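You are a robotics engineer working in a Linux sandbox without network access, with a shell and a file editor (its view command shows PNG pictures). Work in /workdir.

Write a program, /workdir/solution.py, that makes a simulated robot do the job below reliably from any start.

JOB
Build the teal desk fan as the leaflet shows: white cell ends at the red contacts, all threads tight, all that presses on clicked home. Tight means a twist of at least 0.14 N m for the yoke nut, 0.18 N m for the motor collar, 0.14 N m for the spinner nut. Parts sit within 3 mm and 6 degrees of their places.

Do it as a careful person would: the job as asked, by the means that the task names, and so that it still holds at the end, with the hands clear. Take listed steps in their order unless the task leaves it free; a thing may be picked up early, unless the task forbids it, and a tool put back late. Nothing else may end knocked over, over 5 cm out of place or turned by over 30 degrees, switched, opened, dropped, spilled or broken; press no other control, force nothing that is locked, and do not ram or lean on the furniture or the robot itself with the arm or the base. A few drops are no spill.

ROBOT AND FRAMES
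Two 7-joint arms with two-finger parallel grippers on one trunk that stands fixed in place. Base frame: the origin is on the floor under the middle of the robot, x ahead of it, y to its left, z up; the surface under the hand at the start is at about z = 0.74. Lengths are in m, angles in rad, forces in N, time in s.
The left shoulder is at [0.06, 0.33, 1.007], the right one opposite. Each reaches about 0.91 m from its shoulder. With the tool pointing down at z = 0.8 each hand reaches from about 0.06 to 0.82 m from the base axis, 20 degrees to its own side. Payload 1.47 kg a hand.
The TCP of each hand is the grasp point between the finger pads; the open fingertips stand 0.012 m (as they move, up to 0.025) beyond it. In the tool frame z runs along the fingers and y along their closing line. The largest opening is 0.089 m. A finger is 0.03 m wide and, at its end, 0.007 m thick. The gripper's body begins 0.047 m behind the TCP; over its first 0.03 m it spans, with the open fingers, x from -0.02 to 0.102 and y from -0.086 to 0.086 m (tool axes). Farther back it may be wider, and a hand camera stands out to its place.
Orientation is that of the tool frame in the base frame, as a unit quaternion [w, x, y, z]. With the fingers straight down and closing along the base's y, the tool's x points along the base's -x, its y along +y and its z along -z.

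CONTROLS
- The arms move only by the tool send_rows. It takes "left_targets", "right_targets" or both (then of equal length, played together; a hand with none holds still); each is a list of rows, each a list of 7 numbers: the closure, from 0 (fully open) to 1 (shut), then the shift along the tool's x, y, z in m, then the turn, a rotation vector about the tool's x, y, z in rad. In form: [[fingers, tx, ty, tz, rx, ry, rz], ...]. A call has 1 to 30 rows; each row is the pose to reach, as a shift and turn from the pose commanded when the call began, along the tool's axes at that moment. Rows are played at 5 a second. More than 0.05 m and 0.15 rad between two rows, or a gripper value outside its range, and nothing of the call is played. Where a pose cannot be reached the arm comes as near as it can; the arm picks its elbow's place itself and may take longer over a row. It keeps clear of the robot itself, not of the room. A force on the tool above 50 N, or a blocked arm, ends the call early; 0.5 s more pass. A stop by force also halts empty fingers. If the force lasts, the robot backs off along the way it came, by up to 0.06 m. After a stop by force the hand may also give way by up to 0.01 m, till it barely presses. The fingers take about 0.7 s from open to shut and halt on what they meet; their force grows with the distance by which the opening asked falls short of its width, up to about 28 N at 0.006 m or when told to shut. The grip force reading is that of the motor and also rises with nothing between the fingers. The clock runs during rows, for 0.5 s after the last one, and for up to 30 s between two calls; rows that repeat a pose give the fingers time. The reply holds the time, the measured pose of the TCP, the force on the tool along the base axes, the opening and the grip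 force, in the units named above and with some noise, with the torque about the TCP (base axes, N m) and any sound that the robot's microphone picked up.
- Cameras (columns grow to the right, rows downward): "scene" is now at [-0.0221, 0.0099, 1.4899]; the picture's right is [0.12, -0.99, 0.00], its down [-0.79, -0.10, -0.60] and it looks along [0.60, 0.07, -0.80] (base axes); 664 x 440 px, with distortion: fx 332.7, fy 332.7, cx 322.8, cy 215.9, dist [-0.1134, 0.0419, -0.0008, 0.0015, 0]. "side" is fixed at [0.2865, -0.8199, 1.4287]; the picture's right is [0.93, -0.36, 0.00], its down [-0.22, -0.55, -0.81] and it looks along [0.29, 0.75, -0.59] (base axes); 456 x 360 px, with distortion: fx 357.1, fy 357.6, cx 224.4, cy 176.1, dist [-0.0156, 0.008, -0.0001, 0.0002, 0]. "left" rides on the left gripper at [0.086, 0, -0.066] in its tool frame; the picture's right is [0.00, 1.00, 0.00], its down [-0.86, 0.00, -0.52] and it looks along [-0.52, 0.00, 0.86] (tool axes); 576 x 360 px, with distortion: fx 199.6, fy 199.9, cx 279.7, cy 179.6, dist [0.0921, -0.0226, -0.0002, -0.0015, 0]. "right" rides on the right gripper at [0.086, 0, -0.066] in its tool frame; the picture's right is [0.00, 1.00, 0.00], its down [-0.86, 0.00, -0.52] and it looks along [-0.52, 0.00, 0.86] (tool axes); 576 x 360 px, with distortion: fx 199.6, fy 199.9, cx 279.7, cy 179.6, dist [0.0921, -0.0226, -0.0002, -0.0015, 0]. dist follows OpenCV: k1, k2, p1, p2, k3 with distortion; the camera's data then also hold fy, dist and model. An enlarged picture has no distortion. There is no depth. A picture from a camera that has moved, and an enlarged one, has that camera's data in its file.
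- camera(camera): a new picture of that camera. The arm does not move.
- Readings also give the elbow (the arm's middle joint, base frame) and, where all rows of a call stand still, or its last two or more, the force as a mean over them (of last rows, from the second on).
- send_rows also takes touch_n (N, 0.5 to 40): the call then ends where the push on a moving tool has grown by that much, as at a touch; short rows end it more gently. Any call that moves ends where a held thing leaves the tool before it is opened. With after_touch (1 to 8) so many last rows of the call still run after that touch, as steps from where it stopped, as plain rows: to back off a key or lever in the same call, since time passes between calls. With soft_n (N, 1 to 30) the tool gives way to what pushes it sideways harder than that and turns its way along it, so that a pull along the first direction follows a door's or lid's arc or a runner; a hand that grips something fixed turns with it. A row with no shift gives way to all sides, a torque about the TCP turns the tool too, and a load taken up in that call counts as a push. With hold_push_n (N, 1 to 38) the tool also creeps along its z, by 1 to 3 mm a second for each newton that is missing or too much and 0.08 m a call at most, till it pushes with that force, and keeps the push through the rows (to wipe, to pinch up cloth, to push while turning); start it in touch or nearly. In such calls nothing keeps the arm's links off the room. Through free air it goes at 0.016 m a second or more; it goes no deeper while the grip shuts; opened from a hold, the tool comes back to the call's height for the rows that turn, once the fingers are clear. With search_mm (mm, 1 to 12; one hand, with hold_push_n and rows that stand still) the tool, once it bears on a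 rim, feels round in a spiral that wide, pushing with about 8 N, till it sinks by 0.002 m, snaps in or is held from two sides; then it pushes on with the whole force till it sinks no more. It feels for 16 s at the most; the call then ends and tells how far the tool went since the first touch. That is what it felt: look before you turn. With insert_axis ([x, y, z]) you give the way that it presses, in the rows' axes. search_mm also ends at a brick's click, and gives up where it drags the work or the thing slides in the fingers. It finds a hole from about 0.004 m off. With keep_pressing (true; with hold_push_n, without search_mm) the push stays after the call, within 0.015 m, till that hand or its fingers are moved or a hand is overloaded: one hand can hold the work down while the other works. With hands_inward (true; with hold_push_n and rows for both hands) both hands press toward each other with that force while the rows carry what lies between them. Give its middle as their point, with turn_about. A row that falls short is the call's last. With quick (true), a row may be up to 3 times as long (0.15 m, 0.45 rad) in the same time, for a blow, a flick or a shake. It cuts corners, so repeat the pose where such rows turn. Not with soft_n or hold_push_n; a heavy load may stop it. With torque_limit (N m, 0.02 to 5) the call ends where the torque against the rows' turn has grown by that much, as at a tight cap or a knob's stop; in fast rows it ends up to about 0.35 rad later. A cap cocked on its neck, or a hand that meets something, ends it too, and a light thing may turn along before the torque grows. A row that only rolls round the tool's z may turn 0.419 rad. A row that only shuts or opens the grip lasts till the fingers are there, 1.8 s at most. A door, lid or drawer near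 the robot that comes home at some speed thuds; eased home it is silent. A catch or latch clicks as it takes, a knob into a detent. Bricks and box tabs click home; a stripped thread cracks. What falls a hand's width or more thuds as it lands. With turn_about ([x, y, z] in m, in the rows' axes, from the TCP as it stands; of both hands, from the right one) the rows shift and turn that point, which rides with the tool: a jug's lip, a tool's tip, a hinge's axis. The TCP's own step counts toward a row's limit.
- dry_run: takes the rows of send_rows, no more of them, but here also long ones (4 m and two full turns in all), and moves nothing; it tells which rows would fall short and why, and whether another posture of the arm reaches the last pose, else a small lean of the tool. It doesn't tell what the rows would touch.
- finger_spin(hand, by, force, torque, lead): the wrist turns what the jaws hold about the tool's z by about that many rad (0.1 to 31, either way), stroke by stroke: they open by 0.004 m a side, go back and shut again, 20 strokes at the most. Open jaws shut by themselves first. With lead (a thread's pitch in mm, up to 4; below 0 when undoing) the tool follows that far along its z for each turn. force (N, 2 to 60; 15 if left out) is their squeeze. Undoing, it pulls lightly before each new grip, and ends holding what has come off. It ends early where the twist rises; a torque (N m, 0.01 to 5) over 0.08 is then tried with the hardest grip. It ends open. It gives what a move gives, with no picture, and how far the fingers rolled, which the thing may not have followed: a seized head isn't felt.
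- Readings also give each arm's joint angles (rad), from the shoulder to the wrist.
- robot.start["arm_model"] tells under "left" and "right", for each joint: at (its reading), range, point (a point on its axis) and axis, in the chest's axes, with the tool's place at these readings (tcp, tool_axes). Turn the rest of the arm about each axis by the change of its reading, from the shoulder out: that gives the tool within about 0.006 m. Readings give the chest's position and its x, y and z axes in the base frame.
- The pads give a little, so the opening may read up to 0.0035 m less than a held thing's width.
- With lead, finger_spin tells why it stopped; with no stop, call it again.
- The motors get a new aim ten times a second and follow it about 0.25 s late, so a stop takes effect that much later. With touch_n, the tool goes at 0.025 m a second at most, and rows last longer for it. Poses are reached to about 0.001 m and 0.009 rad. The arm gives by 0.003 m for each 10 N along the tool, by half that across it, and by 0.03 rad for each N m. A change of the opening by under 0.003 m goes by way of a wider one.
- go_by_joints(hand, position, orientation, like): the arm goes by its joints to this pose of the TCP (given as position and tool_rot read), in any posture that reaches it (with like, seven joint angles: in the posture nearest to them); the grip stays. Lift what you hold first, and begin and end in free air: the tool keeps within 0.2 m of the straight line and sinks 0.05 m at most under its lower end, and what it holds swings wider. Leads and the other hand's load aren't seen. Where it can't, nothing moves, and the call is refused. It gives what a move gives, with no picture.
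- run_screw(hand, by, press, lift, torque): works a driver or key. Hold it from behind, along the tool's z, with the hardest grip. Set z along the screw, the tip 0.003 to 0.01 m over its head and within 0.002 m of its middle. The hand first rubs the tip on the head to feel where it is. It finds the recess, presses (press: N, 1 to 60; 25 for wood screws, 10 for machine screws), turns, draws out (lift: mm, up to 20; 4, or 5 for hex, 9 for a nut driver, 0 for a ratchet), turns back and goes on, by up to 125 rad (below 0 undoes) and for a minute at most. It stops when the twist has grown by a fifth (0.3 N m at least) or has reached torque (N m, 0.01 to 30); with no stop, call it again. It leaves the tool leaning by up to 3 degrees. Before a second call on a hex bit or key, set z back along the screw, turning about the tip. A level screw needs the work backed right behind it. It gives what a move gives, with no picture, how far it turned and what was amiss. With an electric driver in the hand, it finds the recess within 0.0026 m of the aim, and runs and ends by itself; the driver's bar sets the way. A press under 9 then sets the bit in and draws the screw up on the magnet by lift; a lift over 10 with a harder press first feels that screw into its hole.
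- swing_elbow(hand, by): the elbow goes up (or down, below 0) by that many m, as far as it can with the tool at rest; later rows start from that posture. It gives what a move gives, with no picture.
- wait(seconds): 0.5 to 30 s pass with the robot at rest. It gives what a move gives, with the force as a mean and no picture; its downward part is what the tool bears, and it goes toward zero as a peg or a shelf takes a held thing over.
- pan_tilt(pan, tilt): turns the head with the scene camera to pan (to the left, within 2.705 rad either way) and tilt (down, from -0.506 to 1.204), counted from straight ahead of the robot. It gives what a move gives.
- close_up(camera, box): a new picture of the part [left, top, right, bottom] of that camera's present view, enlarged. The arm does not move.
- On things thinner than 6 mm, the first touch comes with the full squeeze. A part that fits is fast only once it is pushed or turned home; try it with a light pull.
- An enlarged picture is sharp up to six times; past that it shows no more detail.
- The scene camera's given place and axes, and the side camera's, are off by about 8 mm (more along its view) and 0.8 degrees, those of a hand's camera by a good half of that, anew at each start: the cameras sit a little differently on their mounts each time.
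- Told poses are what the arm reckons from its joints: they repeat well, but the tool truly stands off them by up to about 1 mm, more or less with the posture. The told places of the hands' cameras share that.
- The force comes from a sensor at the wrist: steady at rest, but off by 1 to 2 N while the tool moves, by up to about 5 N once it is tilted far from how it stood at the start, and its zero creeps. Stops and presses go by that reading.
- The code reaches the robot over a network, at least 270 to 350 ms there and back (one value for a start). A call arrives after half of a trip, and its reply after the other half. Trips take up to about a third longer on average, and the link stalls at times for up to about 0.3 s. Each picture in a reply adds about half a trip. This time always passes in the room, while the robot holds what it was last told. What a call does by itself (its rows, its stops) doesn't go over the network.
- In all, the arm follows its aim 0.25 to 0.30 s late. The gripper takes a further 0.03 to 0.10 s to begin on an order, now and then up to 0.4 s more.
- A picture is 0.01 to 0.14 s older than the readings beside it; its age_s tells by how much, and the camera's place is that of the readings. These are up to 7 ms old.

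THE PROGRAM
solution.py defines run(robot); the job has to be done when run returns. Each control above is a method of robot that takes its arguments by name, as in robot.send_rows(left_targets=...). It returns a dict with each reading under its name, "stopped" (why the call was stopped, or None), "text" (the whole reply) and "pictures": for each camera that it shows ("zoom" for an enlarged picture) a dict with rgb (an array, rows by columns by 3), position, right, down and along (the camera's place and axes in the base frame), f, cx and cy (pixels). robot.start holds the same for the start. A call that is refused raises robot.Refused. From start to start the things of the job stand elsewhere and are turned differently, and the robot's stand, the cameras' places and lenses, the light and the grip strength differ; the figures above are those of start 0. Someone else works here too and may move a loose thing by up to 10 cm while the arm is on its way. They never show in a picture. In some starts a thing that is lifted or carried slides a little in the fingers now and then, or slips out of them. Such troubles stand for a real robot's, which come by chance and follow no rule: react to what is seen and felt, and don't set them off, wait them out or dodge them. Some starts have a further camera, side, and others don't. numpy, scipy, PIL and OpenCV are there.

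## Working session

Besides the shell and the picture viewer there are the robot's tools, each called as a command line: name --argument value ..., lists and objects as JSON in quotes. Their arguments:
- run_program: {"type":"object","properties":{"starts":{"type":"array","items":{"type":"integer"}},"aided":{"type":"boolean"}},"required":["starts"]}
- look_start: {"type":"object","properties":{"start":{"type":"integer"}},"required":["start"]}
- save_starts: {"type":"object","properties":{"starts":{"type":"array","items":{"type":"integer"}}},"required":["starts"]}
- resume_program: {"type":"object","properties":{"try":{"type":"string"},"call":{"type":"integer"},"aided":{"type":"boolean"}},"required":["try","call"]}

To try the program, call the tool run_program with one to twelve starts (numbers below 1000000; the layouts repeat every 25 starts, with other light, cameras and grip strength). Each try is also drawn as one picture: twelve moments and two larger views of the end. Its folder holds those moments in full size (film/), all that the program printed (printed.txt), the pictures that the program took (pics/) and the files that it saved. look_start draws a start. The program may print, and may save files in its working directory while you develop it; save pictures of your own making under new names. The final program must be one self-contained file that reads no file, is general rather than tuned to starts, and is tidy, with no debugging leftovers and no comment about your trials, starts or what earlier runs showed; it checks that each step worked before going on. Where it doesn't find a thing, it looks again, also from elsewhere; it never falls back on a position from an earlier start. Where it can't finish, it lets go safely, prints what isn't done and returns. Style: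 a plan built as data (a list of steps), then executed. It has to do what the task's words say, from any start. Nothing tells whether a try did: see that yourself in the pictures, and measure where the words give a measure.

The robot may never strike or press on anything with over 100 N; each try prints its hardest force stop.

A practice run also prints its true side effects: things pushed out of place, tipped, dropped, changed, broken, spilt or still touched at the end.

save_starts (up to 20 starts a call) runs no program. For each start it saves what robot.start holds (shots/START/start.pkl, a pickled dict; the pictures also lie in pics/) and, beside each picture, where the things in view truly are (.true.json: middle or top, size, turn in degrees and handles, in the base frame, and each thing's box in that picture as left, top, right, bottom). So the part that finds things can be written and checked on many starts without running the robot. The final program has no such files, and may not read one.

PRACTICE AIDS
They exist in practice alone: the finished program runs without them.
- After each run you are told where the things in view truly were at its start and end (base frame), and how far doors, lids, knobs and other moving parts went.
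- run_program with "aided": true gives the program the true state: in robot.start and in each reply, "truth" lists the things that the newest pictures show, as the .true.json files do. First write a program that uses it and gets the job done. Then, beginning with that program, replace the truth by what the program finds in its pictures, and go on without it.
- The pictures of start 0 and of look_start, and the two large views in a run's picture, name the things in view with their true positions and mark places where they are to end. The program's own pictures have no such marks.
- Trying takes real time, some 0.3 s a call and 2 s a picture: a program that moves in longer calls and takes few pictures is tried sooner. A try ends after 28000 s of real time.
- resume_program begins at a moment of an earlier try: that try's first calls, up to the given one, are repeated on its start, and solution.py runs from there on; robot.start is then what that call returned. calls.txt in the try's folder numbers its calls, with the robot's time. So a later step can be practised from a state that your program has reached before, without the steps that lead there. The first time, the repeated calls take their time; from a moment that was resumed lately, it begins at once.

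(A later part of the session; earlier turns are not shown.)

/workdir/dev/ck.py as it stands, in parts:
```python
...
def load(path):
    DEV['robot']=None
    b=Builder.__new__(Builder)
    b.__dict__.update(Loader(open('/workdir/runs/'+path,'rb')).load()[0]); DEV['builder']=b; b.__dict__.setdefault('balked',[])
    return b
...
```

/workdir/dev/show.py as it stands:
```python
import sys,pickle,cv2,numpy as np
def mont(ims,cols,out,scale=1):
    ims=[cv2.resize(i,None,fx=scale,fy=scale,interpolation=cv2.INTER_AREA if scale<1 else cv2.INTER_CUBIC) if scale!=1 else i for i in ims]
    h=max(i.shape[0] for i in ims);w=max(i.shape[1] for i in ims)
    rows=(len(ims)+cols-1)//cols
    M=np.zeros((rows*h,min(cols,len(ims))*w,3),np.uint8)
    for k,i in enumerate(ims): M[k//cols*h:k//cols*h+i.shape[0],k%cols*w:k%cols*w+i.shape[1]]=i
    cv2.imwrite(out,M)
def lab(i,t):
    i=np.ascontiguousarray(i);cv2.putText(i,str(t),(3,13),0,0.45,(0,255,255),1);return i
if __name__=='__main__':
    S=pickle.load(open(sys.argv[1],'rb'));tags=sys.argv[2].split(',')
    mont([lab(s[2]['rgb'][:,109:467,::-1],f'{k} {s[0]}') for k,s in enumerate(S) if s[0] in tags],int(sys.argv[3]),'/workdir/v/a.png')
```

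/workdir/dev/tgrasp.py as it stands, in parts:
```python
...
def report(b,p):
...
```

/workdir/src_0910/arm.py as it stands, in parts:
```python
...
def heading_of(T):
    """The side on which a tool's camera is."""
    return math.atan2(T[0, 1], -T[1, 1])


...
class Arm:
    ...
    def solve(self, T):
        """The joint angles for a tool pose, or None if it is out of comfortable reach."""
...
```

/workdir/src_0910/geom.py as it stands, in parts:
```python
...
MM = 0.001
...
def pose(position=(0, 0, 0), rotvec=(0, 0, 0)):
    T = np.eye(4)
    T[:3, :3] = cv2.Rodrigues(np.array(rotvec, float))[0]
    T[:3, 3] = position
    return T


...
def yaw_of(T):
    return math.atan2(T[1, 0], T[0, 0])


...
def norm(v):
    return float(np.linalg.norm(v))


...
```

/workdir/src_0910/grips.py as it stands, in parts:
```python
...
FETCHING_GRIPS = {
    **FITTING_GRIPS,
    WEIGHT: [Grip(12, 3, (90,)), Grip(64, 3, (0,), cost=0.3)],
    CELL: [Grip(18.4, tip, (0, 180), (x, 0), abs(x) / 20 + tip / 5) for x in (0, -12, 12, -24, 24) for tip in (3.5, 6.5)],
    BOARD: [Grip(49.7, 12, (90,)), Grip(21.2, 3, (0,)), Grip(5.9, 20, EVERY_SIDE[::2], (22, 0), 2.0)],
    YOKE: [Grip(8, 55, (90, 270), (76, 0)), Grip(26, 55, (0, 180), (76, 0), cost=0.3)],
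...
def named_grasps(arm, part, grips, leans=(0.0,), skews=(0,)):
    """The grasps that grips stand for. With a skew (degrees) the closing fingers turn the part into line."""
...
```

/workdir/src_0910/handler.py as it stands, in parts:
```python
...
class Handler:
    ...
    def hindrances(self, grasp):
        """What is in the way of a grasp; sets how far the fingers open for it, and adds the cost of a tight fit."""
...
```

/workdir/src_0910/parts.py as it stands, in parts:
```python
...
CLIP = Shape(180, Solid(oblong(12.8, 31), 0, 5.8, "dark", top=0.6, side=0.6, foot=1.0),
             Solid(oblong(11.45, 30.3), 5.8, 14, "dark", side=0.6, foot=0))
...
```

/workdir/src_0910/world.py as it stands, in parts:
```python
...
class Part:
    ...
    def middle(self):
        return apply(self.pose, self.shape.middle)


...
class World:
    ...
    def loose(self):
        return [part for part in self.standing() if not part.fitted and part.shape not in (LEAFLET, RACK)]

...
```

run_program --starts '[119,108,111,112,113,114,115,116]'

```text
start 119: the program ran to its end; ended at 153 s after 78 calls; force stops 0; side effects: none; picture: runs/035_start119/film.png
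truly, at the start (base frame, m): desk fan base middle [0.603, -0.008, 0.75], turned -87.0 degrees; steel weight middle [0.448, -0.001, 0.75], turned 125.0 degrees; steel weight middle [0.5, -0.382, 0.75], turned -164.0 degrees; fan yoke middle [0.769, -0.291, 0.795], turned -83.0 degrees; fan drum middle [0.731, 0.172, 0.766], turned -83.0 degrees; fan motor middle [0.637, -0.288, 0.767], turned -78.0 degrees; desk fan impeller middle [0.573, 0.235, 0.749], turned -90.0 degrees; fan cell middle [0.397, -0.161, 0.749], turned -80.0 degrees; fan cell middle [0.466, -0.067, 0.749], turned 146.0 degrees; dial board middle [0.69, -0.49, 0.758], turned -168.0 degrees; base shell middle [0.394, 0.135, 0.765], turned 69.0 degrees; control knob middle [0.595, 0.15, 0.747], turned 156.0 degrees; control knob middle [0.456, -0.438, 0.747], turned -39.0 degrees; yoke nut middle [0.619, -0.129, 0.748], turned 100.0 degrees; pivot clip middle [0.706, -0.141, 0.747], turned -177.0 degrees; pivot clip middle [0.566, -0.36, 0.747], turned 69.0 degrees
truly, at the end (base frame, m): desk fan base middle [0.603, -0.008, 0.75], turned -87.0 degrees; steel weight middle [0.448, -0.001, 0.75], turned 125.0 degrees; steel weight middle [0.5, -0.382, 0.75], turned -164.0 degrees; fan yoke middle [0.769, -0.291, 0.795], turned -83.0 degrees; fan drum middle [0.731, 0.172, 0.766], turned -83.0 degrees; fan motor middle [0.637, -0.288, 0.767], turned -78.0 degrees; desk fan impeller middle [0.573, 0.235, 0.749], turned -90.0 degrees; fan cell middle [0.397, -0.161, 0.749], turned -80.0 degrees; fan cell middle [0.466, -0.067, 0.749], turned 146.0 degrees; dial board middle [0.69, -0.49, 0.758], turned -168.0 degrees; base shell middle [0.422, 0.195, 0.765], turned 75.0 degrees; control knob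 middle [0.595, 0.15, 0.747], turned 156.0 degrees; control knob middle [0.456, -0.438, 0.747], turned -39.0 degrees; yoke nut middle [0.619, -0.129, 0.748], turned 100.0 degrees; pivot clip middle [0.706, -0.141, 0.747], turned -177.0 degrees; pivot clip middle [0.566, -0.36, 0.747], turned 69.0 degrees
left [ 0.35 -0.01] 0.2/0.4 0.1/2.8 0.1/4.2 0.1/4.3
left [0.44 0.35] 0.1/-0.3 0.1/1.9 0.1/4.1 0.1/4.4
left [0.53 0.11] 0.0/0.7 0.0/2.6 -0.1/4.5 -0.1/4.9
left [0.68 0.36] 0.0/-0.3 0.0/1.4 0.0/3.7 0.0/3.8
right [ 0.37 -0.05] -1.8/0.6 -1.8/2.9 -1.9/5.2 -1.9/5.3
right [ 0.43 -0.35] -1.6/0.3 -1.6/2.3 -1.7/4.6 -1.7/5.2
right [ 0.65 -0.36] -2.5/0.1 -2.5/1.6 -2.6/3.6 -2.6/3.8
right [ 0.61 -0.44] -2.5/-0.3 -2.6/1.4 -2.6/3.8 -2.6/3.9
All steps are done.
calls 78 real 186 cpu 31

start 108: the program ran to its end; ended at 151 s after 78 calls; force stops 0; side effects: none; picture: runs/035_start108/film.png
truly, at the start (base frame, m): desk fan base middle [0.729, -0.232, 0.75], turned 100.0 degrees; steel weight middle [0.674, -0.532, 0.75], turned -89.0 degrees; steel weight middle [0.57, -0.573, 0.75], turned 9.0 degrees; fan yoke middle [0.785, -0.432, 0.795], turned -89.0 degrees; fan drum middle [0.793, 0.058, 0.766], turned -91.0 degrees; fan motor middle [0.507, -0.192, 0.767], turned 172.0 degrees; desk fan impeller middle [0.405, 0.237, 0.749], turned 137.0 degrees; fan cell middle [0.652, -0.41, 0.749], turned 140.0 degrees; fan cell middle [0.523, -0.326, 0.749], turned -81.0 degrees; dial board middle [0.904, -0.429, 0.758], turned 122.0 degrees; base shell middle [0.564, -0.047, 0.765], turned -156.0 degrees; control knob middle [0.733, -0.394, 0.747], turned 159.0 degrees; control knob middle [0.698, -0.041, 0.747], turned -86.0 degrees; yoke nut middle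 [0.674, -0.478, 0.748], turned 179.0 degrees; pivot clip middle [0.522, -0.26, 0.747], turned -152.0 degrees; pivot clip middle [0.571, -0.481, 0.747], turned -159.0 degrees
truly, at the end (base frame, m): desk fan base middle [0.729, -0.232, 0.75], turned 100.0 degrees; steel weight middle [0.674, -0.532, 0.75], turned -89.0 degrees; steel weight middle [0.57, -0.573, 0.75], turned 9.0 degrees; fan yoke middle [0.785, -0.432, 0.795], turned -89.0 degrees; fan drum middle [0.793, 0.058, 0.766], turned -91.0 degrees; fan motor middle [0.507, -0.192, 0.767], turned 172.0 degrees; desk fan impeller middle [0.405, 0.237, 0.749], turned 137.0 degrees; fan cell middle [0.652, -0.41, 0.749], turned 140.0 degrees; fan cell middle [0.523, -0.326, 0.749], turned -81.0 degrees; dial board middle [0.904, -0.429, 0.758], turned 122.0 degrees; base shell middle [0.564, -0.047, 0.765], turned -156.0 degrees; control knob middle [0.733, -0.394, 0.747], turned 159.0 degrees; control knob middle [0.698, -0.041, 0.747], turned -86.0 degrees; yoke nut middle [0.674, -0.478, 0.748], turned 179.0 degrees; pivot clip middle [0.522, -0.26, 0.747], turned -152.0 degrees; pivot clip middle [0.571, -0.481, 0.747], turned -159.0 degrees
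left [0.42 0.05] 0.4/0.0 0.3/2.4 0.3/4.8 0.3/4.8
left [0.46 0.35] 0.5/0.5 0.4/3.0 0.4/5.2 0.4/5.4
left [0.66 0.14] 0.2/0.4 0.2/1.8 0.2/2.3 0.2/3.3
left [0.62 0.38] 0.3/0.2 0.3/1.9 0.2/4.6 0.2/4.4
right [ 0.42 -0.07] 0.5/0.2 0.5/2.5 0.4/4.9 0.4/4.9
right [ 0.44 -0.35] 0.4/0.5 0.4/2.6 0.3/5.0 0.3/5.4
right [0.64 0.1 ] 0.5/1.1 0.5/2.4 0.5/4.3 0.5/4.6
right [ 0.48 -0.47] 0.4/0.3 0.4/2.3 0.3/4.5 0.3/5.0
All steps are done.
calls 78 real 193 cpu 28

start 111: the program ran to its end; ended at 161 s after 85 calls; force stops 0; side effects: none; picture: runs/035_start111/film.png
truly, at the start (base frame, m): desk fan base middle [0.588, 0.1, 0.75], turned -90.0 degrees; steel weight middle [0.449, -0.232, 0.75], turned -144.0 degrees; steel weight middle [0.719, -0.006, 0.75], turned 39.0 degrees; fan yoke middle [0.738, -0.272, 0.795], turned -62.0 degrees; fan drum middle [0.672, 0.263, 0.766], turned 173.0 degrees; fan motor middle [0.732, -0.138, 0.767], turned 131.0 degrees; desk fan impeller middle [0.47, 0.457, 0.749], turned 157.0 degrees; fan cell middle [0.613, -0.12, 0.749], turned 76.0 degrees; fan cell middle [0.597, -0.019, 0.749], turned -51.0 degrees; dial board middle [0.39, -0.092, 0.758], turned -34.0 degrees; base shell middle [0.407, 0.163, 0.765], turned 70.0 degrees; control knob middle [0.539, 0.215, 0.747], turned 179.0 degrees; control knob middle [0.626, -0.204, 0.747], turned 32.0 degrees; yoke nut middle [0.694, 0.147, 0.748], turned 165.0 degrees; pivot clip middle [0.522, -0.235, 0.747], turned -61.0 degrees; pivot clip middle [0.618, -0.31, 0.747], turned 74.0 degrees
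truly, at the end (base frame, m): desk fan base middle [0.588, 0.1, 0.75], turned -90.0 degrees; steel weight middle [0.449, -0.232, 0.75], turned -144.0 degrees; steel weight middle [0.719, -0.006, 0.75], turned 39.0 degrees; fan yoke middle [0.738, -0.272, 0.795], turned -62.0 degrees; fan drum middle [0.672, 0.263, 0.766], turned 173.0 degrees; fan motor middle [0.732, -0.138, 0.767], turned 131.0 degrees; desk fan impeller middle [0.47, 0.457, 0.749], turned 157.0 degrees; fan cell middle [0.613, -0.12, 0.749], turned 76.0 degrees; fan cell middle [0.597, -0.019, 0.749], turned -51.0 degrees; dial board middle [0.39, -0.092, 0.758], turned -34.0 degrees; base shell middle [0.407, 0.163, 0.765], turned 70.0 degrees; control knob middle [0.539, 0.215, 0.747], turned 179.0 degrees; control knob middle [0.626, -0.204, 0.747], turned 32.0 degrees; yoke nut middle [0.694, 0.147, 0.748], turned 165.0 degrees; pivot clip middle [0.522, -0.235, 0.747], turned -61.0 degrees; pivot clip middle [0.618, -0.31, 0.747], turned 74.0 degrees
left [0.34 0.04] 0.5/0.1 0.5/2.4 0.4/4.7 0.4/5.1
left [0.46 0.33] 0.5/0.3 0.5/2.3 0.4/5.3 0.4/4.9
left [0.54 0.33] 0.4/0.3 0.4/2.4 0.3/4.9 0.3/4.6
left [0.68 0.39] 0.5/0.4 0.5/1.7 0.5/4.0 0.5/4.1
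right [ 0.32 -0.02] 1.1/0.1 1.0/2.4 1.0/4.9 1.0/5.3
right [ 0.44 -0.35] 0.9/0.4 0.9/2.7 0.9/2.6 0.8/5.3
right [ 0.68 -0.07] 1.3/0.7 1.3/1.8 1.3/2.5 1.3/4.1
right [ 0.66 -0.37] 1.3/0.0 1.3/1.7 1.3/3.7 1.3/4.1
All steps are done.
calls 85 real 195 cpu 30

start 112: the program ran to its end; ended at 155 s after 78 calls; force stops 0; side effects: none; picture: runs/035_start112/film.png
truly, at the start (base frame, m): desk fan base middle [0.6, -0.06, 0.75], turned -90.0 degrees; steel weight middle [0.391, -0.308, 0.75], turned 120.0 degrees; steel weight middle [0.656, -0.451, 0.75], turned -113.0 degrees; fan yoke middle [0.762, -0.431, 0.795], turned -83.0 degrees; fan drum middle [0.743, 0.127, 0.766], turned -87.0 degrees; fan motor middle [0.383, -0.139, 0.767], turned -45.0 degrees; desk fan impeller middle [0.438, 0.355, 0.749], turned 88.0 degrees; fan cell middle [0.489, -0.307, 0.749], turned 16.0 degrees; fan cell middle [0.508, -0.093, 0.749], turned 83.0 degrees; dial board middle [0.424, -0.497, 0.758], turned -153.0 degrees; base shell middle [0.482, 0.115, 0.765], turned -67.0 degrees; control knob middle [0.642, -0.261, 0.747], turned -72.0 degrees; control knob middle [0.739, -0.128, 0.747], turned -37.0 degrees; yoke nut middle [0.782, -0.075, 0.748], turned 64.0 degrees; pivot clip middle [0.589, -0.362, 0.747], turned -95.0 degrees; pivot clip middle [0.501, -0.451, 0.747], turned -102.0 degrees
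truly, at the end (base frame, m): desk fan base middle [0.6, -0.06, 0.75], turned -90.0 degrees; steel weight middle [0.391, -0.308, 0.75], turned 120.0 degrees; steel weight middle [0.656, -0.451, 0.75], turned -113.0 degrees; fan yoke middle [0.762, -0.431, 0.795], turned -83.0 degrees; fan drum middle [0.743, 0.127, 0.766], turned -87.0 degrees; fan motor middle [0.383, -0.139, 0.767], turned -45.0 degrees; desk fan impeller middle [0.438, 0.355, 0.749], turned 88.0 degrees; fan cell middle [0.489, -0.307, 0.749], turned 16.0 degrees; fan cell middle [0.508, -0.093, 0.749], turned 83.0 degrees; dial board middle [0.424, -0.497, 0.758], turned -153.0 degrees; base shell middle [0.482, 0.115, 0.765], turned -67.0 degrees; control knob middle [0.642, -0.261, 0.747], turned -72.0 degrees; control knob middle [0.739, -0.128, 0.747], turned -37.0 degrees; yoke nut middle [0.782, -0.075, 0.748], turned 64.0 degrees; pivot clip middle [0.589, -0.362, 0.747], turned -95.0 degrees; pivot clip middle [0.501, -0.451, 0.747], turned -102.0 degrees
left [0.37 0.03] 0.7/0.5 0.7/3.0 0.7/5.2 0.7/5.2
left [0.54 0.39] 0.8/0.2 0.8/2.1 0.7/4.6 0.7/4.8
left [0.59 0.19] 0.7/0.6 0.7/2.1 0.7/2.5 0.6/4.2
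left [0.66 0.34] 1.0/0.1 1.0/1.8 1.0/2.5 0.9/4.1
right [ 0.35 -0.03] 0.4/0.2 0.4/2.6 0.4/4.8 0.4/5.1
right [ 0.47 -0.37] 0.4/0.3 0.4/3.0 0.4/4.8 0.4/5.2
right [ 0.67 -0.2 ] 0.5/0.2 0.5/1.7 0.4/3.4 0.4/4.1
right [ 0.73 -0.26] 0.3/0.7 0.3/2.0 0.2/4.3 0.2/4.2
All steps are done.
calls 78 real 196 cpu 30

start 113: the program ran to its end; ended at 160 s after 80 calls; force stops 0; side effects: none; picture: runs/035_start113/film.png
truly, at the start (base frame, m): desk fan base middle [0.6, 0.09, 0.75], turned -90.0 degrees; steel weight middle [0.691, -0.017, 0.75], turned 178.0 degrees; steel weight middle [0.829, -0.224, 0.75], turned 10.0 degrees; fan yoke middle [0.757, -0.202, 0.795], turned -79.0 degrees; fan drum middle [0.705, 0.304, 0.766], turned -93.0 degrees; fan motor middle [0.294, -0.021, 0.767], turned 156.0 degrees; desk fan impeller middle [0.471, 0.48, 0.749], turned -8.0 degrees; fan cell middle [0.455, -0.128, 0.749], turned -102.0 degrees; fan cell middle [0.586, -0.068, 0.757], turned 82.0 degrees; dial board middle [0.382, -0.105, 0.758], turned -163.0 degrees; base shell middle [0.543, 0.281, 0.765], turned 90.0 degrees; control knob middle [0.462, 0.159, 0.747], turned -54.0 degrees; control knob middle [0.534, -0.317, 0.747], turned 15.0 degrees; yoke nut middle [0.409, 0.022, 0.748], turned -89.0 degrees; pivot clip middle [0.666, -0.168, 0.747], turned -148.0 degrees; pivot clip middle [0.666, -0.237, 0.747], turned -72.0 degrees
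truly, at the end (base frame, m): desk fan base middle [0.6, 0.09, 0.75], turned -90.0 degrees; steel weight middle [0.691, -0.017, 0.75], turned 178.0 degrees; steel weight middle [0.829, -0.224, 0.75], turned 10.0 degrees; fan yoke middle [0.757, -0.202, 0.795], turned -79.0 degrees; fan drum middle [0.705, 0.304, 0.766], turned -93.0 degrees; fan motor middle [0.294, -0.021, 0.767], turned 156.0 degrees; desk fan impeller middle [0.471, 0.48, 0.749], turned -8.0 degrees; fan cell middle [0.455, -0.128, 0.749], turned -102.0 degrees; fan cell middle [0.586, -0.068, 0.757], turned 82.0 degrees; dial board middle [0.382, -0.105, 0.758], turned -163.0 degrees; base shell middle [0.543, 0.281, 0.765], turned 90.0 degrees; control knob middle [0.462, 0.159, 0.747], turned -54.0 degrees; control knob middle [0.534, -0.317, 0.747], turned 15.0 degrees; yoke nut middle [0.409, 0.022, 0.748], turned -89.0 degrees; pivot clip middle [0.666, -0.168, 0.747], turned -148.0 degrees; pivot clip middle [0.666, -0.237, 0.747], turned -72.0 degrees
left [0.43 0.11] 0.5/0.6 0.5/2.6 0.4/4.8 0.4/5.0
left [0.43 0.35] 0.4/0.4 0.4/2.6 0.4/5.4 0.4/5.7
left [0.49 0.01] 0.8/-0.2 0.8/1.7 0.8/3.7 0.8/4.0
left [0.67 0.43] 0.6/-0.5 0.6/1.5 0.5/2.9 0.5/3.0
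right [ 0.48 -0.03] -0.4/0.5 -0.4/2.2 -0.4/2.5 -0.4/4.6
right [ 0.44 -0.35] -0.1/0.4 -0.1/2.5 -0.1/4.8 -0.1/5.1
right [ 0.6  -0.19] -0.1/0.4 -0.1/2.0 -0.1/4.1 -0.2/4.5
right [ 0.68 -0.35] -0.2/-0.4 -0.3/1.0 -0.3/3.1 -0.3/3.4
All steps are done.
calls 80 real 195 cpu 31

start 114: the program ran to its end; ended at 159 s after 82 calls; force stops 0; side effects: none; picture: runs/035_start114/film.png
truly, at the start (base frame, m): desk fan base middle [0.579, 0.106, 0.75], turned -89.0 degrees; steel weight middle [0.572, 0.223, 0.75], turned 169.0 degrees; steel weight middle [0.683, -0.312, 0.75], turned -130.0 degrees; fan yoke middle [0.746, -0.293, 0.795], turned -89.0 degrees; fan drum middle [0.708, 0.312, 0.766], turned -97.0 degrees; fan motor middle [0.538, -0.261, 0.767], turned 159.0 degrees; desk fan impeller middle [0.469, 0.459, 0.749], turned 133.0 degrees; fan cell middle [0.589, -0.08, 0.755], turned -57.0 degrees; fan cell middle [0.459, -0.204, 0.749], turned 22.0 degrees; dial board middle [0.439, -0.038, 0.758], turned 86.0 degrees; base shell middle [0.378, 0.233, 0.765], turned 9.0 degrees; control knob middle [0.791, 0.034, 0.747], turned 110.0 degrees; control knob middle [0.871, -0.271, 0.747], turned 12.0 degrees; yoke nut middle [0.665, -0.018, 0.748], turned 111.0 degrees; pivot clip middle [0.595, -0.303, 0.747], turned -76.0 degrees; pivot clip middle [0.593, -0.356, 0.747], turned 44.0 degrees
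truly, at the end (base frame, m): desk fan base middle [0.579, 0.106, 0.75], turned -89.0 degrees; steel weight middle [0.572, 0.223, 0.75], turned 169.0 degrees; steel weight middle [0.683, -0.312, 0.75], turned -130.0 degrees; fan yoke middle [0.746, -0.293, 0.795], turned -89.0 degrees; fan drum middle [0.708, 0.312, 0.766], turned -97.0 degrees; fan motor middle [0.538, -0.261, 0.767], turned 159.0 degrees; desk fan impeller middle [0.469, 0.459, 0.749], turned 133.0 degrees; fan cell middle [0.589, -0.08, 0.755], turned -57.0 degrees; fan cell middle [0.459, -0.204, 0.749], turned 22.0 degrees; dial board middle [0.439, -0.038, 0.758], turned 86.0 degrees; base shell middle [0.378, 0.233, 0.765], turned 9.0 degrees; control knob middle [0.791, 0.034, 0.747], turned 110.0 degrees; control knob middle [0.871, -0.271, 0.747], turned 12.0 degrees; yoke nut middle [0.665, -0.018, 0.748], turned 111.0 degrees; pivot clip middle [0.595, -0.303, 0.747], turned -76.0 degrees; pivot clip middle [0.593, -0.356, 0.747], turned 44.0 degrees
left [0.4  0.06] 0.4/-0.1 0.3/2.4 0.3/4.4 0.3/4.6
left [0.49 0.33] 0.4/0.3 0.3/2.5 0.3/4.7 0.3/5.0
left [0.5  0.25] 0.4/0.4 0.3/2.2 0.3/5.0 0.3/5.2
left [0.65 0.41] 0.5/0.9 0.4/2.3 0.4/4.1 0.4/4.3
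right [ 0.36 -0.02] -0.5/0.4 -0.5/2.8 -0.5/5.1 -0.5/5.3
right [ 0.45 -0.34] -0.5/0.4 -0.5/2.8 -0.6/5.2 -0.6/5.5
right [ 0.62 -0.19] -0.8/0.2 -0.8/2.1 -0.8/4.0 -0.8/4.1
right [ 0.63 -0.43] -0.8/0.1 -0.8/1.6 -0.9/4.0 -0.9/4.0
All steps are done.
calls 82 real 191 cpu 28

start 115: the program ran to its end; ended at 152 s after 81 calls; force stops 0; side effects: none; picture: runs/035_start115/film.png
truly, at the start (base frame, m): desk fan base middle [0.606, 0.194, 0.75], turned -93.0 degrees; steel weight middle [0.732, 0.029, 0.75], turned -63.0 degrees; steel weight middle [0.454, 0.058, 0.75], turned 72.0 degrees; fan yoke middle [0.757, -0.205, 0.795], turned -87.0 degrees; fan drum middle [0.718, 0.381, 0.766], turned -82.0 degrees; fan motor middle [0.632, -0.165, 0.767], turned -1.0 degrees; desk fan impeller middle [0.436, 0.468, 0.749], turned 23.0 degrees; fan cell middle [0.477, 0.124, 0.749], turned -112.0 degrees; fan cell middle [0.434, -0.014, 0.749], turned 74.0 degrees; dial board middle [0.311, -0.074, 0.758], turned -26.0 degrees; base shell middle [0.413, 0.267, 0.765], turned 122.0 degrees; control knob middle [0.558, 0.3, 0.747], turned 3.0 degrees; control knob middle [0.658, -0.267, 0.747], turned 104.0 degrees; yoke nut middle [0.702, -0.169, 0.748], turned -115.0 degrees; pivot clip middle [0.568, -0.163, 0.747], turned 142.0 degrees; pivot clip middle [0.314, 0.024, 0.747], turned 154.0 degrees
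truly, at the end (base frame, m): desk fan base middle [0.606, 0.194, 0.75], turned -93.0 degrees; steel weight middle [0.732, 0.029, 0.75], turned -63.0 degrees; steel weight middle [0.454, 0.058, 0.75], turned 72.0 degrees; fan yoke middle [0.757, -0.205, 0.795], turned -87.0 degrees; fan drum middle [0.718, 0.381, 0.766], turned -82.0 degrees; fan motor middle [0.632, -0.165, 0.767], turned -1.0 degrees; desk fan impeller middle [0.436, 0.468, 0.749], turned 23.0 degrees; fan cell middle [0.477, 0.124, 0.749], turned -112.0 degrees; fan cell middle [0.434, -0.014, 0.749], turned 74.0 degrees; dial board middle [0.311, -0.074, 0.758], turned -26.0 degrees; base shell middle [0.413, 0.267, 0.765], turned 122.0 degrees; control knob middle [0.558, 0.3, 0.747], turned 3.0 degrees; control knob middle [0.658, -0.267, 0.747], turned 104.0 degrees; yoke nut middle [0.702, -0.169, 0.748], turned -115.0 degrees; pivot clip middle [0.568, -0.163, 0.747], turned 142.0 degrees; pivot clip middle [0.314, 0.024, 0.747], turned 154.0 degrees
left [0.35 0.11] 0.3/0.1 0.2/2.5 0.2/5.5 0.2/5.7
left [0.49 0.37] 0.1/-0.2 0.0/1.9 0.0/4.5 0.0/4.6
left [ 0.61 -0.07] 0.1/0.1 0.1/1.7 0.1/3.7 0.1/3.8
left [0.63 0.49] 0.3/0.6 0.2/2.1 0.2/4.0 0.2/4.3
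right [ 0.45 -0.09] 0.2/0.2 0.2/2.6 0.1/4.4 0.1/4.8
right [ 0.45 -0.35] 0.2/-0.2 0.2/2.5 0.1/5.2 0.1/5.3
right [ 0.63 -0.07] 0.3/-0.2 0.2/1.5 0.2/3.5 0.2/3.6
right [ 0.67 -0.35] 0.2/0.2 0.1/2.0 0.1/4.0 0.1/4.1
All steps are done.
calls 81 real 184 cpu 28

start 116: the program ran to its end; ended at 161 s after 84 calls; force stops 0; side effects: none; picture: runs/035_start116/film.png
truly, at the start (base frame, m): desk fan base middle [0.603, -0.031, 0.75], turned -91.0 degrees; steel weight middle [0.395, -0.237, 0.75], turned 31.0 degrees; steel weight middle [0.659, -0.473, 0.75], turned -84.0 degrees; fan yoke middle [0.756, -0.306, 0.795], turned -83.0 degrees; fan drum middle [0.724, 0.198, 0.766], turned -87.0 degrees; fan motor middle [0.74, -0.042, 0.767], turned -73.0 degrees; desk fan impeller middle [0.549, 0.379, 0.749], turned 26.0 degrees; fan cell middle [0.625, -0.311, 0.749], turned -155.0 degrees; fan cell middle [0.423, -0.106, 0.749], turned -19.0 degrees; dial board middle [0.508, -0.079, 0.758], turned 86.0 degrees; base shell middle [0.408, 0.08, 0.765], turned -24.0 degrees; control knob middle [0.52, -0.351, 0.747], turned 38.0 degrees; control knob middle [0.554, 0.119, 0.747], turned -65.0 degrees; yoke nut middle [0.507, -0.462, 0.748], turned -95.0 degrees; pivot clip middle [0.671, -0.264, 0.747], turned 29.0 degrees; pivot clip middle [0.66, -0.512, 0.747], turned 128.0 degrees
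truly, at the end (base frame, m): desk fan base middle [0.603, -0.031, 0.75], turned -91.0 degrees; steel weight middle [0.395, -0.237, 0.75], turned 31.0 degrees; steel weight middle [0.659, -0.473, 0.75], turned -84.0 degrees; fan yoke middle [0.756, -0.306, 0.795], turned -83.0 degrees; fan drum middle [0.724, 0.198, 0.766], turned -87.0 degrees; fan motor middle [0.74, -0.042, 0.767], turned -73.0 degrees; desk fan impeller middle [0.549, 0.379, 0.749], turned 26.0 degrees; fan cell middle [0.625, -0.311, 0.749], turned -155.0 degrees; fan cell middle [0.423, -0.106, 0.749], turned -19.0 degrees; dial board middle [0.508, -0.079, 0.758], turned 86.0 degrees; base shell middle [0.408, 0.08, 0.765], turned -24.0 degrees; control knob middle [0.52, -0.351, 0.747], turned 38.0 degrees; control knob middle [0.554, 0.119, 0.747], turned -65.0 degrees; yoke nut middle [0.507, -0.462, 0.748], turned -95.0 degrees; pivot clip middle [0.671, -0.264, 0.747], turned 29.0 degrees; pivot clip middle [0.66, -0.512, 0.747], turned 128.0 degrees
left [ 0.36 -0.04] 0.2/0.5 0.2/2.5 0.1/4.4 0.1/4.7
left [0.44 0.34] 0.1/0.3 0.0/2.6 0.0/6.4 0.0/6.1
left [0.64 0.1 ] 0.2/-0.1 0.2/1.5 0.2/3.9 0.2/3.8
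left [0.68 0.34] 0.1/-0.3 0.1/1.5 0.1/3.2 0.1/3.5
right [ 0.36 -0.04] 0.2/0.7 0.2/2.8 0.1/5.2 0.1/5.5
right [ 0.44 -0.34] 0.2/0.2 0.1/2.8 0.1/5.4 0.1/5.4
right [ 0.72 -0.12] 0.0/0.1 0.0/1.4 -0.1/3.4 -0.1/3.7
right [ 0.64 -0.38] 0.1/0.3 0.1/1.6 0.1/2.3 0.0/4.2
All steps are done.
calls 84 real 195 cpu 27
```

```bash
cd /workdir/dev; cat ck.py; cat tgrasp.py | head -60; grep -n -E "STEP 1[34]|TROUBLE|shut|spot clip|leaflet" ../runs/034_start118/log.txt | tail -32 | cut -c1-170; grep -n -E "shut cell|TROUBLE" ../runs/034_start113/log.txt | cut -c1-150
```

```text
import sys,os,pickle
sys.path.insert(0,'/workdir/dev')
FILES=('geom','shape','parts','picture','detect','arm','world','eyes','grips','handler','builder')
os.makedirs('/tmp/ck',exist_ok=True); os.chdir('/tmp/ck')
for f in FILES: exec(compile(open(f'/workdir/src/{f}.py').read(),f'/workdir/src/{f}.py','exec'))
exec(open('/workdir/dev/hooks.py').read().replace('__CONFIG__','{}'))
from show import mont,lab
def trace(*a): print(*[round(x,3) if isinstance(x,float) else x for x in a if not isinstance(x,(Fit,Picture,Shape))])
def load(path):
    DEV['robot']=None
    b=Builder.__new__(Builder)
    b.__dict__.update(Loader(open('/workdir/runs/'+path,'rb')).load()[0]); DEV['builder']=b; b.__dict__.setdefault('balked',[])
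    return b
def loadfit(path):
    d=pickle.load(open('/workdir/runs/'+path,'rb'))
    t=d['told']
    p=Picture(dict(rgb=d['rgb'],position=t[:3,3],right=t[:3,0],down=t[:3,1],along=t[:3,2],f=d['f'],cx=d['centre'][0],cy=d['centre'][1]),inv(t)@d['camera'],d['cast'])
    for n,T in d['screens']:
        if n: p.screen(globals()[n],T)
        else: p.screen(fingers_shape(round(min(d['arms'],key=lambda a:norm(a[0][:3,3]-T[:3,3]))[1],3)),T)
    return p,d
def draw(im,pic,shape,T,col=(0,255,255),k=1,off=(0,0)):
    ev=EdgeView(shape,pic,inv(pic.camera)@T)
    for p in pic.project(apply(T,ev.points)):
        q=((p-off+0.5)*k-0.5)*16; cv2.circle(im,(int(q[0]),int(q[1])),10,col,-1,cv2.LINE_AA,4)
import sys,time,glob
A=sys.argv[1:]
from ck import *
START=pickle.load(open('/workdir/shots/0/start.pkl','rb'))
class R: start=START
def report(b,p):
    for awkward in (False,True):
        t=time.time(); G=list(b.reachable([p],functools.partial(fetching_grasps,awkward=awkward))); g=b.best_grasp(G)
        print('  awkward',awkward,len(G),'->',g and (g.arm.side,round(math.degrees(lean_of(g.tool))),round(g.width*1000,1),round(g.gap*1000,1),round(float(g.cost),1)),round(time.time()-t,1),'s')
        if g: break
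    else:
        R=[]
        for g in G:
            room=b.world.room(g.arm,g.tool,g.width+g.slack+3*MM); k=min(room,key=lambda k:room[k]+(k is None)*2*MM); R.append((room[k],getattr(k,'name',None),g))
        R.sort(key=lambda r:-r[0])
        for r,n,g in R[:4]: print('    ',round(r*1000,1),n,g.arm.side,'lean',round(math.degrees(lean_of(g.tool))),'head',round(math.degrees(heading_of(g.tool))),round(g.width*1000),round(g.slack*1000),[getattr(x,'name',x) for x in b.hindrances(g)])
        return
    g.arm.held,g.arm.hold,g.arm.width=p,g.hold,g.width; g.arm.pose=g.tool; g.arm.gap=g.width
    try: T=b.resting_place(g.arm); print('  rest',T[:3,3],tilt_of(T),'drop',(b.releasing(g.arm,T)-T@inv(g.hold))[2,3]*1000)
    except Trouble as e: print('  ',e)
if __name__=='__main__':
  for f in A or sorted(glob.glob('/tmp/w_*.pkl')):
    b=Handler(R()); w,name=Loader(open(f,'rb')).load(); b.world=b.eyes.world=w; p=w.parts[name]; b.site=w.parts['base'].middle
    for a in b.arms: a.calibrated=True
    print(f,name,p.middle,round(tilt_of(p.pose),2)); report(b,p)
176:[213 359s] shut shell 7.20 8.00 [ 0.  -0.1  0.2] None 
183:[229 387s] shut shell 7.20 8.00 [ 0.1  0.3 -0.1] None 
200:[253 422s] shut knob2 19.40 20.00 [-0.1  0.1  0.1] None 
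216:[276 456s] shut knob1 19.40 20.00 [0.  0.4 0.1] None 
233:[298 490s] shut yoke 7.90 8.00 [-0.2  0.1 -0.1] None 
250:[321 525s] shut nut 29.90 30.00 [0.2 0.1 0. ] None 
255:[336 547s] shut nut 29.20 30.00 [-0.1  0.5 -0.5] None 
297:[407 718s] shut drum 38.20 38.00 [-0.3  0.   0.1] None 
311:[423 743s] === STEP 13 clip 
313:[427 749s] spot clip1 0.91 #103
315:[431 756s] shut clip1 31.00 31.00 [-0.4  0.  -0.4] None 
327:[446 776s] === STEP 14 clip 
329:[449 780s] leaflet  0.65 [-0.11  0.04  0.    0.    0.    0.39] #108
330:[449 780s] TROUBLE the clip2 cannot be reached  
332:[451 780s] leaflet  0.67 [-0.02  0.01  0.    0.    0.    0.07] #109
333:[451 780s] TROUBLE the clip2 cannot be reached  
335:[453 780s] leaflet  0.67 [-0.02  0.01  0.    0.    0.    0.09] #110
336:[453 780s] TROUBLE the clip2 cannot be reached  
338:[455 780s] leaflet  0.67 [-0.02  0.01  0.    0.    0.    0.09] #111
339:[455 780s] TROUBLE the clip2 cannot be reached  
341:[457 780s] leaflet  0.67 [-0.01  0.01  0.    0.    0.    0.08] #112
342:[457 780s] TROUBLE the clip2 cannot be reached  
344:[459 780s] leaflet  0.67 [-0.02  0.    0.    0.    0.    0.08] #113
345:[459 780s] TROUBLE the clip2 cannot be reached  
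347:[461 780s] leaflet  0.67 [-0.02  0.    0.    0.    0.    0.1 ] #114
348:[461 780s] TROUBLE the clip2 cannot be reached  
350:[463 780s] leaflet  0.67 [-0.01  0.    0.    0.    0.    0.07] #115
351:[463 780s] TROUBLE the clip2 cannot be reached  
353:[465 780s] leaflet  0.67 [-0.01  0.01  0.    0.    0.    0.07] #116
354:[465 780s] TROUBLE the clip2 cannot be reached  
356:[467 780s] leaflet  0.67 [-0.01  0.01  0.    0.    0.    0.09] #117
357:[467 780s] TROUBLE the clip2 cannot be reached  
109:[132 242s] shut cell1 18.30 18.40 [ 0.1 -0.2  0.2] None 
136:[167 288s] shut cell2 26.00 18.40 [-0.2 -0.2  0.3] None 
137:[168 291s] TROUBLE the fingers did not get the cell2  
144:[178 307s] shut cell2 21.70 18.40 [-0.1 -0.2  0.7] stopped in row 1 (right hand): the force on the tool changed by as much as was asked; the comma
145:[179 310s] TROUBLE the fingers did not get the cell2  
152:[189 326s] shut cell2 22.00 18.40 [-0.4 -0.1  1.6] stopped in row 1 (left hand): the force on the tool changed by as much as was asked; the comman
153:[190 328s] TROUBLE the fingers did not get the cell2  
158:[200 344s] shut cell2 21.10 18.40 [-0.6  0.2  1.7] stopped in row 1 (left hand): the force on the tool changed by as much as was asked; the comman
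159:[201 346s] TROUBLE the fingers did not get the cell2  
164:[211 363s] shut cell2 21.10 18.40 [-0.4 -0.3  1.2] stopped in row 1 (right hand): the force on the tool changed by as much as was asked; the comma
165:[212 365s] TROUBLE the fingers did not get the cell2  
172:[222 381s] shut cell2 21.70 18.40 [-0.7  0.   1.2] stopped in row 1 (right hand): the force on the tool changed by as much as was asked; the comma
173:[223 384s] TROUBLE the fingers did not get the cell2  
180:[233 400s] shut cell2 22.00 18.40 [-0.1  0.2  1.3] stopped in row 1 (left hand): the force on the tool changed by as much as was asked; the comman
181:[234 402s] TROUBLE the fingers did not get the cell2  
186:[244 418s] shut cell2 21.10 18.40 [ 0.1 -0.1  1. ] stopped in row 1 (left hand): the force on the tool changed by as much as was asked; the comman
187:[245 420s] TROUBLE the fingers did not get the cell2  
194:[256 437s] shut cell2 18.30 18.40 [ 0.  -0.1 -0.1] None 
200:[270 457s] shut cell2 18.00 18.40 [-0.3  0.1  0. ] None 
558:[772 1374s] TROUBLE the grille has slipped out of the fingers  
```

View /workdir/runs/034_start118/film.png

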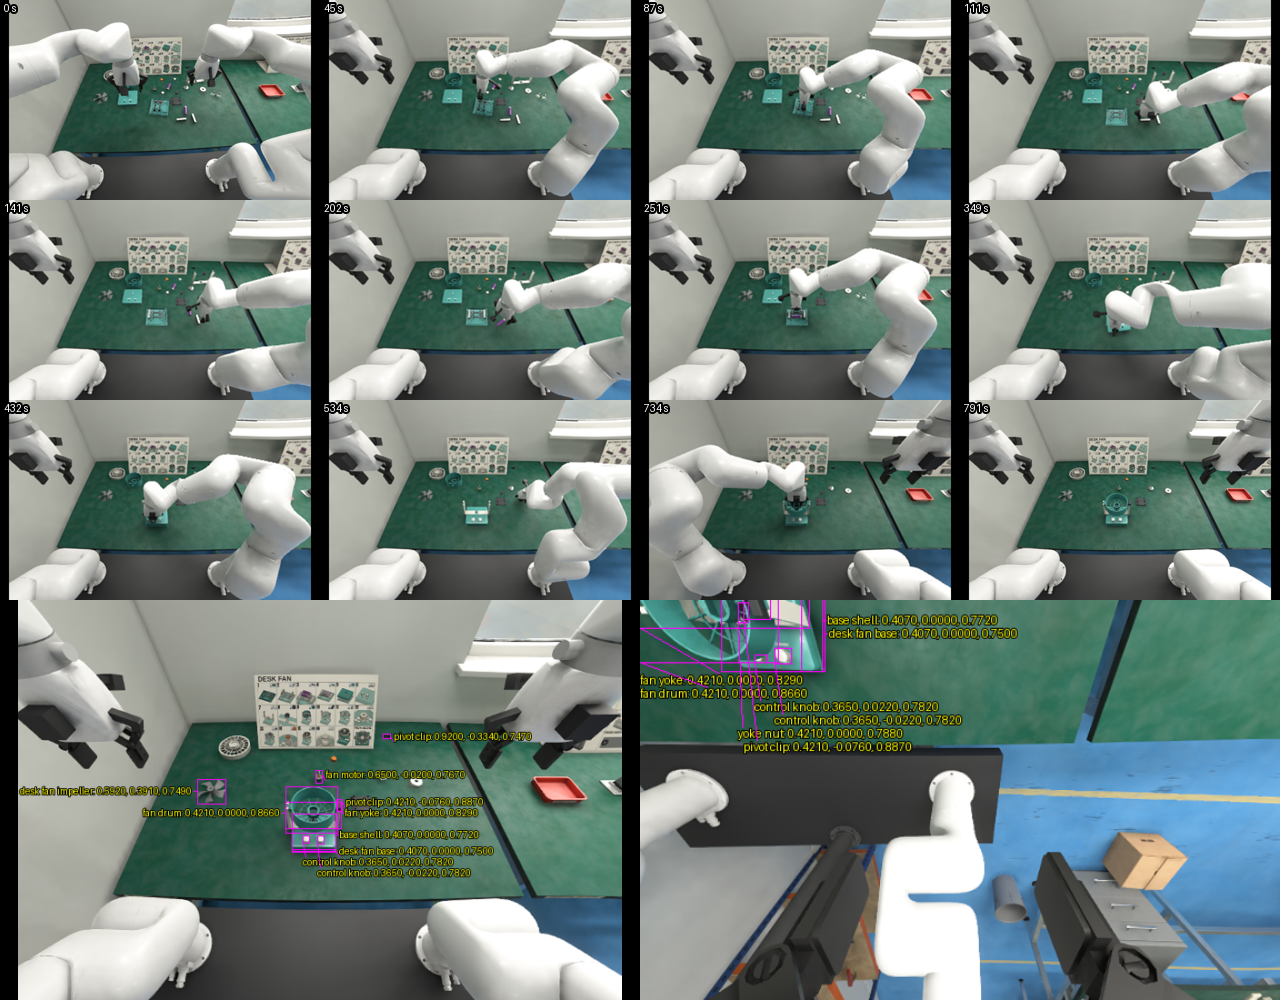

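```bash
cd /workdir/dev; cat > /tmp/t118.py <<'E'
import sys; sys.path.insert(0,'/workdir/dev')
sys.argv=sys.argv[:1]
from tgrasp import *
b=load('034_start118/ck_99.pkl'); p=b.world.parts['clip2']; print(p.middle,math.degrees(yaw_of(p.pose)),p.doubt,b.world.leaflet.pose[:3,3],b.world.leaflet.doubt, b.world.bench[:3,3])
report(b,p)
arm=b.arms[1]
for lean in (42,46,50,53,57,60,65):
  for grip in FETCHING_GRIPS[CLIP]:
    for g in named_grasps(arm,p,[grip],[math.radians(lean)]):
        j=arm.solve(g.tool)
        if j is not None:
            room=b.world.room(arm,g.tool,g.width+16*MM)
            print(lean,grip.width,round(math.degrees(heading_of(g.tool))),j.round(2),arm.solve(g.lookout) is not None,{getattr(k,'name',k):round(v*1000,1) for k,v in room.items()},[getattr(x,'name',x) for x in b.hindrances(g)])
E
python /tmp/t118.py
```

```text
[ 0.92 -0.33  0.75] 3.6365138244934014 0.004309380153830476 [ 0.84 -0.01  0.74] 0.003 [ 0.62 -0.03  0.74]
  awkward False 0 -> None 0.0 s
  awkward True 2 -> None 0.1 s
     -1.0 clip2 right lean 42 head 11 31 5 [None]
     -1.0 clip2 right lean 42 head -3 31 5 [None]
42 31 4 [-0.01  1.37  0.    0.74  0.16  0.3  -0.2 ] False {'leaflet': np.float64(4.5), 'clip2': np.float64(3.7), None: np.float64(5.7)} [None]
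60 31 4 [-0.09  1.39  0.    0.92 -0.57 -0.25  0.48] True {'leaflet': np.float64(9.4), 'clip2': np.float64(3.7), None: np.float64(5.3), 'collar': np.float64(13.4)} []
65 31 4 [-0.07  1.43  0.    0.95 -0.32 -0.38  0.25] True {'leaflet': np.float64(9.8), 'clip2': np.float64(3.7), None: np.float64(-5.6), 'collar': np.float64(-14.5), 'cap': np.float64(31.5)} [None, 'collar']
```

```bash
cd /workdir/dev; ls ../shots | tr '\n' ' '; ls ../shots/0 ../shots/0/pics; cat > /tmp/tfar.py <<'E'
import sys,glob; sys.path.insert(0,'/workdir/dev')
sys.argv=sys.argv[:1]
from ck import *
rows=[]
for f in sorted(glob.glob('/workdir/runs/03[0-4]_start*/ck_1.pkl')+glob.glob('/workdir/runs/02*_start*/ck_1.pkl')):
    try: b=load(f[len('/workdir/runs/'):])
    except Exception as e: continue
    s=int(f.split('start')[1].split('/')[0])
    for p in b.world.loose():
        d=min(norm((p.middle-a.shoulder)[:2]) for a in b.arms)
        if d>0.79: rows.append((round(d,3),s,s%25,p.name,p.middle[:2].round(3).tolist(),round(math.degrees(yaw_of(p.pose))),b.world.leaflet.pose[:2,3].round(2).tolist()))
print(len(glob.glob('/workdir/runs/03[0-4]_start*/ck_1.pkl')+glob.glob('/workdir/runs/02*_start*/ck_1.pkl')))
for r in sorted(set(map(str,rows)),reverse=True): print(r)
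E
python /tmp/tfar.py
```

```text
0 1 10 11 12 13 14 15 16 17 18 19 2 20 21 22 23 24 3 4 5 6 7 8 9 ../shots/0:
pics
start.pkl

../shots/0/pics:
000_left.json
000_left.png
000_left.true.json
000_right.json
000_right.png
000_right.true.json
000_scene.json
000_scene.png
000_scene.true.json
000_side.json
000_side.png
000_side.true.json
68
(0.873, 93, 18, 'clip2', [0.933, -0.341], 2, [0.85, -0.01])
(0.868, 118, 18, 'clip2', [0.928, -0.344], 4, [0.85, -0.02])
(0.867, 102, 2, 'weight1', [0.926, -0.284], 147, [0.86, 0.08])
(0.858, 33, 8, 'board', [0.913, -0.423], 122, [0.9, -0.1])
(0.851, 43, 18, 'clip1', [0.911, -0.324], 1, [0.84, 0.0])
(0.85, 107, 7, 'spinner', [0.91, -0.328], 0, [0.84, -0.02])
(0.846, 83, 8, 'board', [0.9, -0.429], 121, [0.9, -0.11])
(0.844, 105, 5, 'clip2', [0.904, -0.336], 126, [0.83, -0.02])
(0.841, 39, 14, 'knob2', [0.9, -0.296], 0, [0.86, 0.09])
(0.84, 121, 21, 'grille', [0.858, 0.593], 0, [0.84, 0.19])
(0.838, 47, 22, 'grille', [0.896, 0.38], 0, [0.83, -0.04])
(0.83, 108, 8, 'board', [0.885, -0.416], 122, [0.88, -0.1])
(0.829, 100, 0, 'yoke', [0.889, -0.332], 90, [0.85, 0.03])
(0.828, 71, 21, 'grille', [0.842, 0.602], 0, [0.83, 0.2])
(0.826, 58, 8, 'board', [0.88, -0.423], 122, [0.86, -0.11])
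(0.819, 34, 9, 'knob1', [0.822, -0.031], 0, [0.87, -0.01])
(0.818, 77, 2, 'weight1', [0.876, -0.274], 149, [0.81, 0.08])
(0.816, 59, 9, 'clip1', [0.873, -0.4], 168, [0.87, -0.02])
(0.815, 59, 9, 'knob1', [0.822, -0.039], 0, [0.87, -0.02])
(0.813, 39, 14, 'knob1', [0.812, 0.02], 0, [0.86, 0.09])
(0.811, 47, 22, 'board', [0.868, -0.399], 90, [0.83, -0.04])
(0.81, 122, 22, 'board', [0.867, -0.392], 92, [0.81, -0.04])
(0.809, 87, 12, 'cap', [0.865, -0.412], 0, [0.85, -0.1])
(0.809, 54, 4, 'cap', [0.867, -0.386], 0, [0.86, -0.01])
(0.809, 34, 9, 'clip1', [0.867, -0.383], 165, [0.87, -0.01])
(0.807, 122, 22, 'grille', [0.866, 0.38], 0, [0.81, -0.04])
(0.805, 75, 0, 'yoke', [0.865, -0.352], 90, [0.82, 0.01])
(0.805, 60, 10, 'nut', [0.796, 0.005], 0, [0.87, -0.01])
(0.804, 84, 9, 'knob1', [0.802, -0.019], 0, [0.85, 0.01])
(0.804, 33, 8, 'cap', [0.852, -0.189], 0, [0.9, -0.1])
(0.802, 72, 22, 'grille', [0.861, 0.363], 0, [0.8, -0.05])
(0.801, 119, 19, 'spinner', [0.861, -0.36], 0, [0.83, -0.02])
(0.797, 84, 9, 'clip2', [0.856, -0.372], 170, [0.85, 0.01])
(0.797, 83, 8, 'cap', [0.845, -0.197], 0, [0.9, -0.11])
(0.796, 72, 22, 'board', [0.853, -0.399], 92, [0.8, -0.05])
(0.795, 94, 19, 'spinner', [0.854, -0.371], 0, [0.83, -0.03])
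(0.794, 44, 19, 'spinner', [0.854, -0.344], 0, [0.84, 0.0])
(0.793, 93, 18, 'nut', [0.847, -0.422], 0, [0.85, -0.01])
(0.793, 83, 8, 'drum', [0.805, 0.058], 87, [0.9, -0.11])
(0.793, 101, 1, 'collar', [0.786, 0.011], 0, [0.85, -0.0])
(0.793, 100, 0, 'knob1', [0.781, -0.001], 0, [0.85, 0.03])
(0.791, 48, 23, 'grille', [0.828, 0.519], 0, [0.85, 0.09])
```

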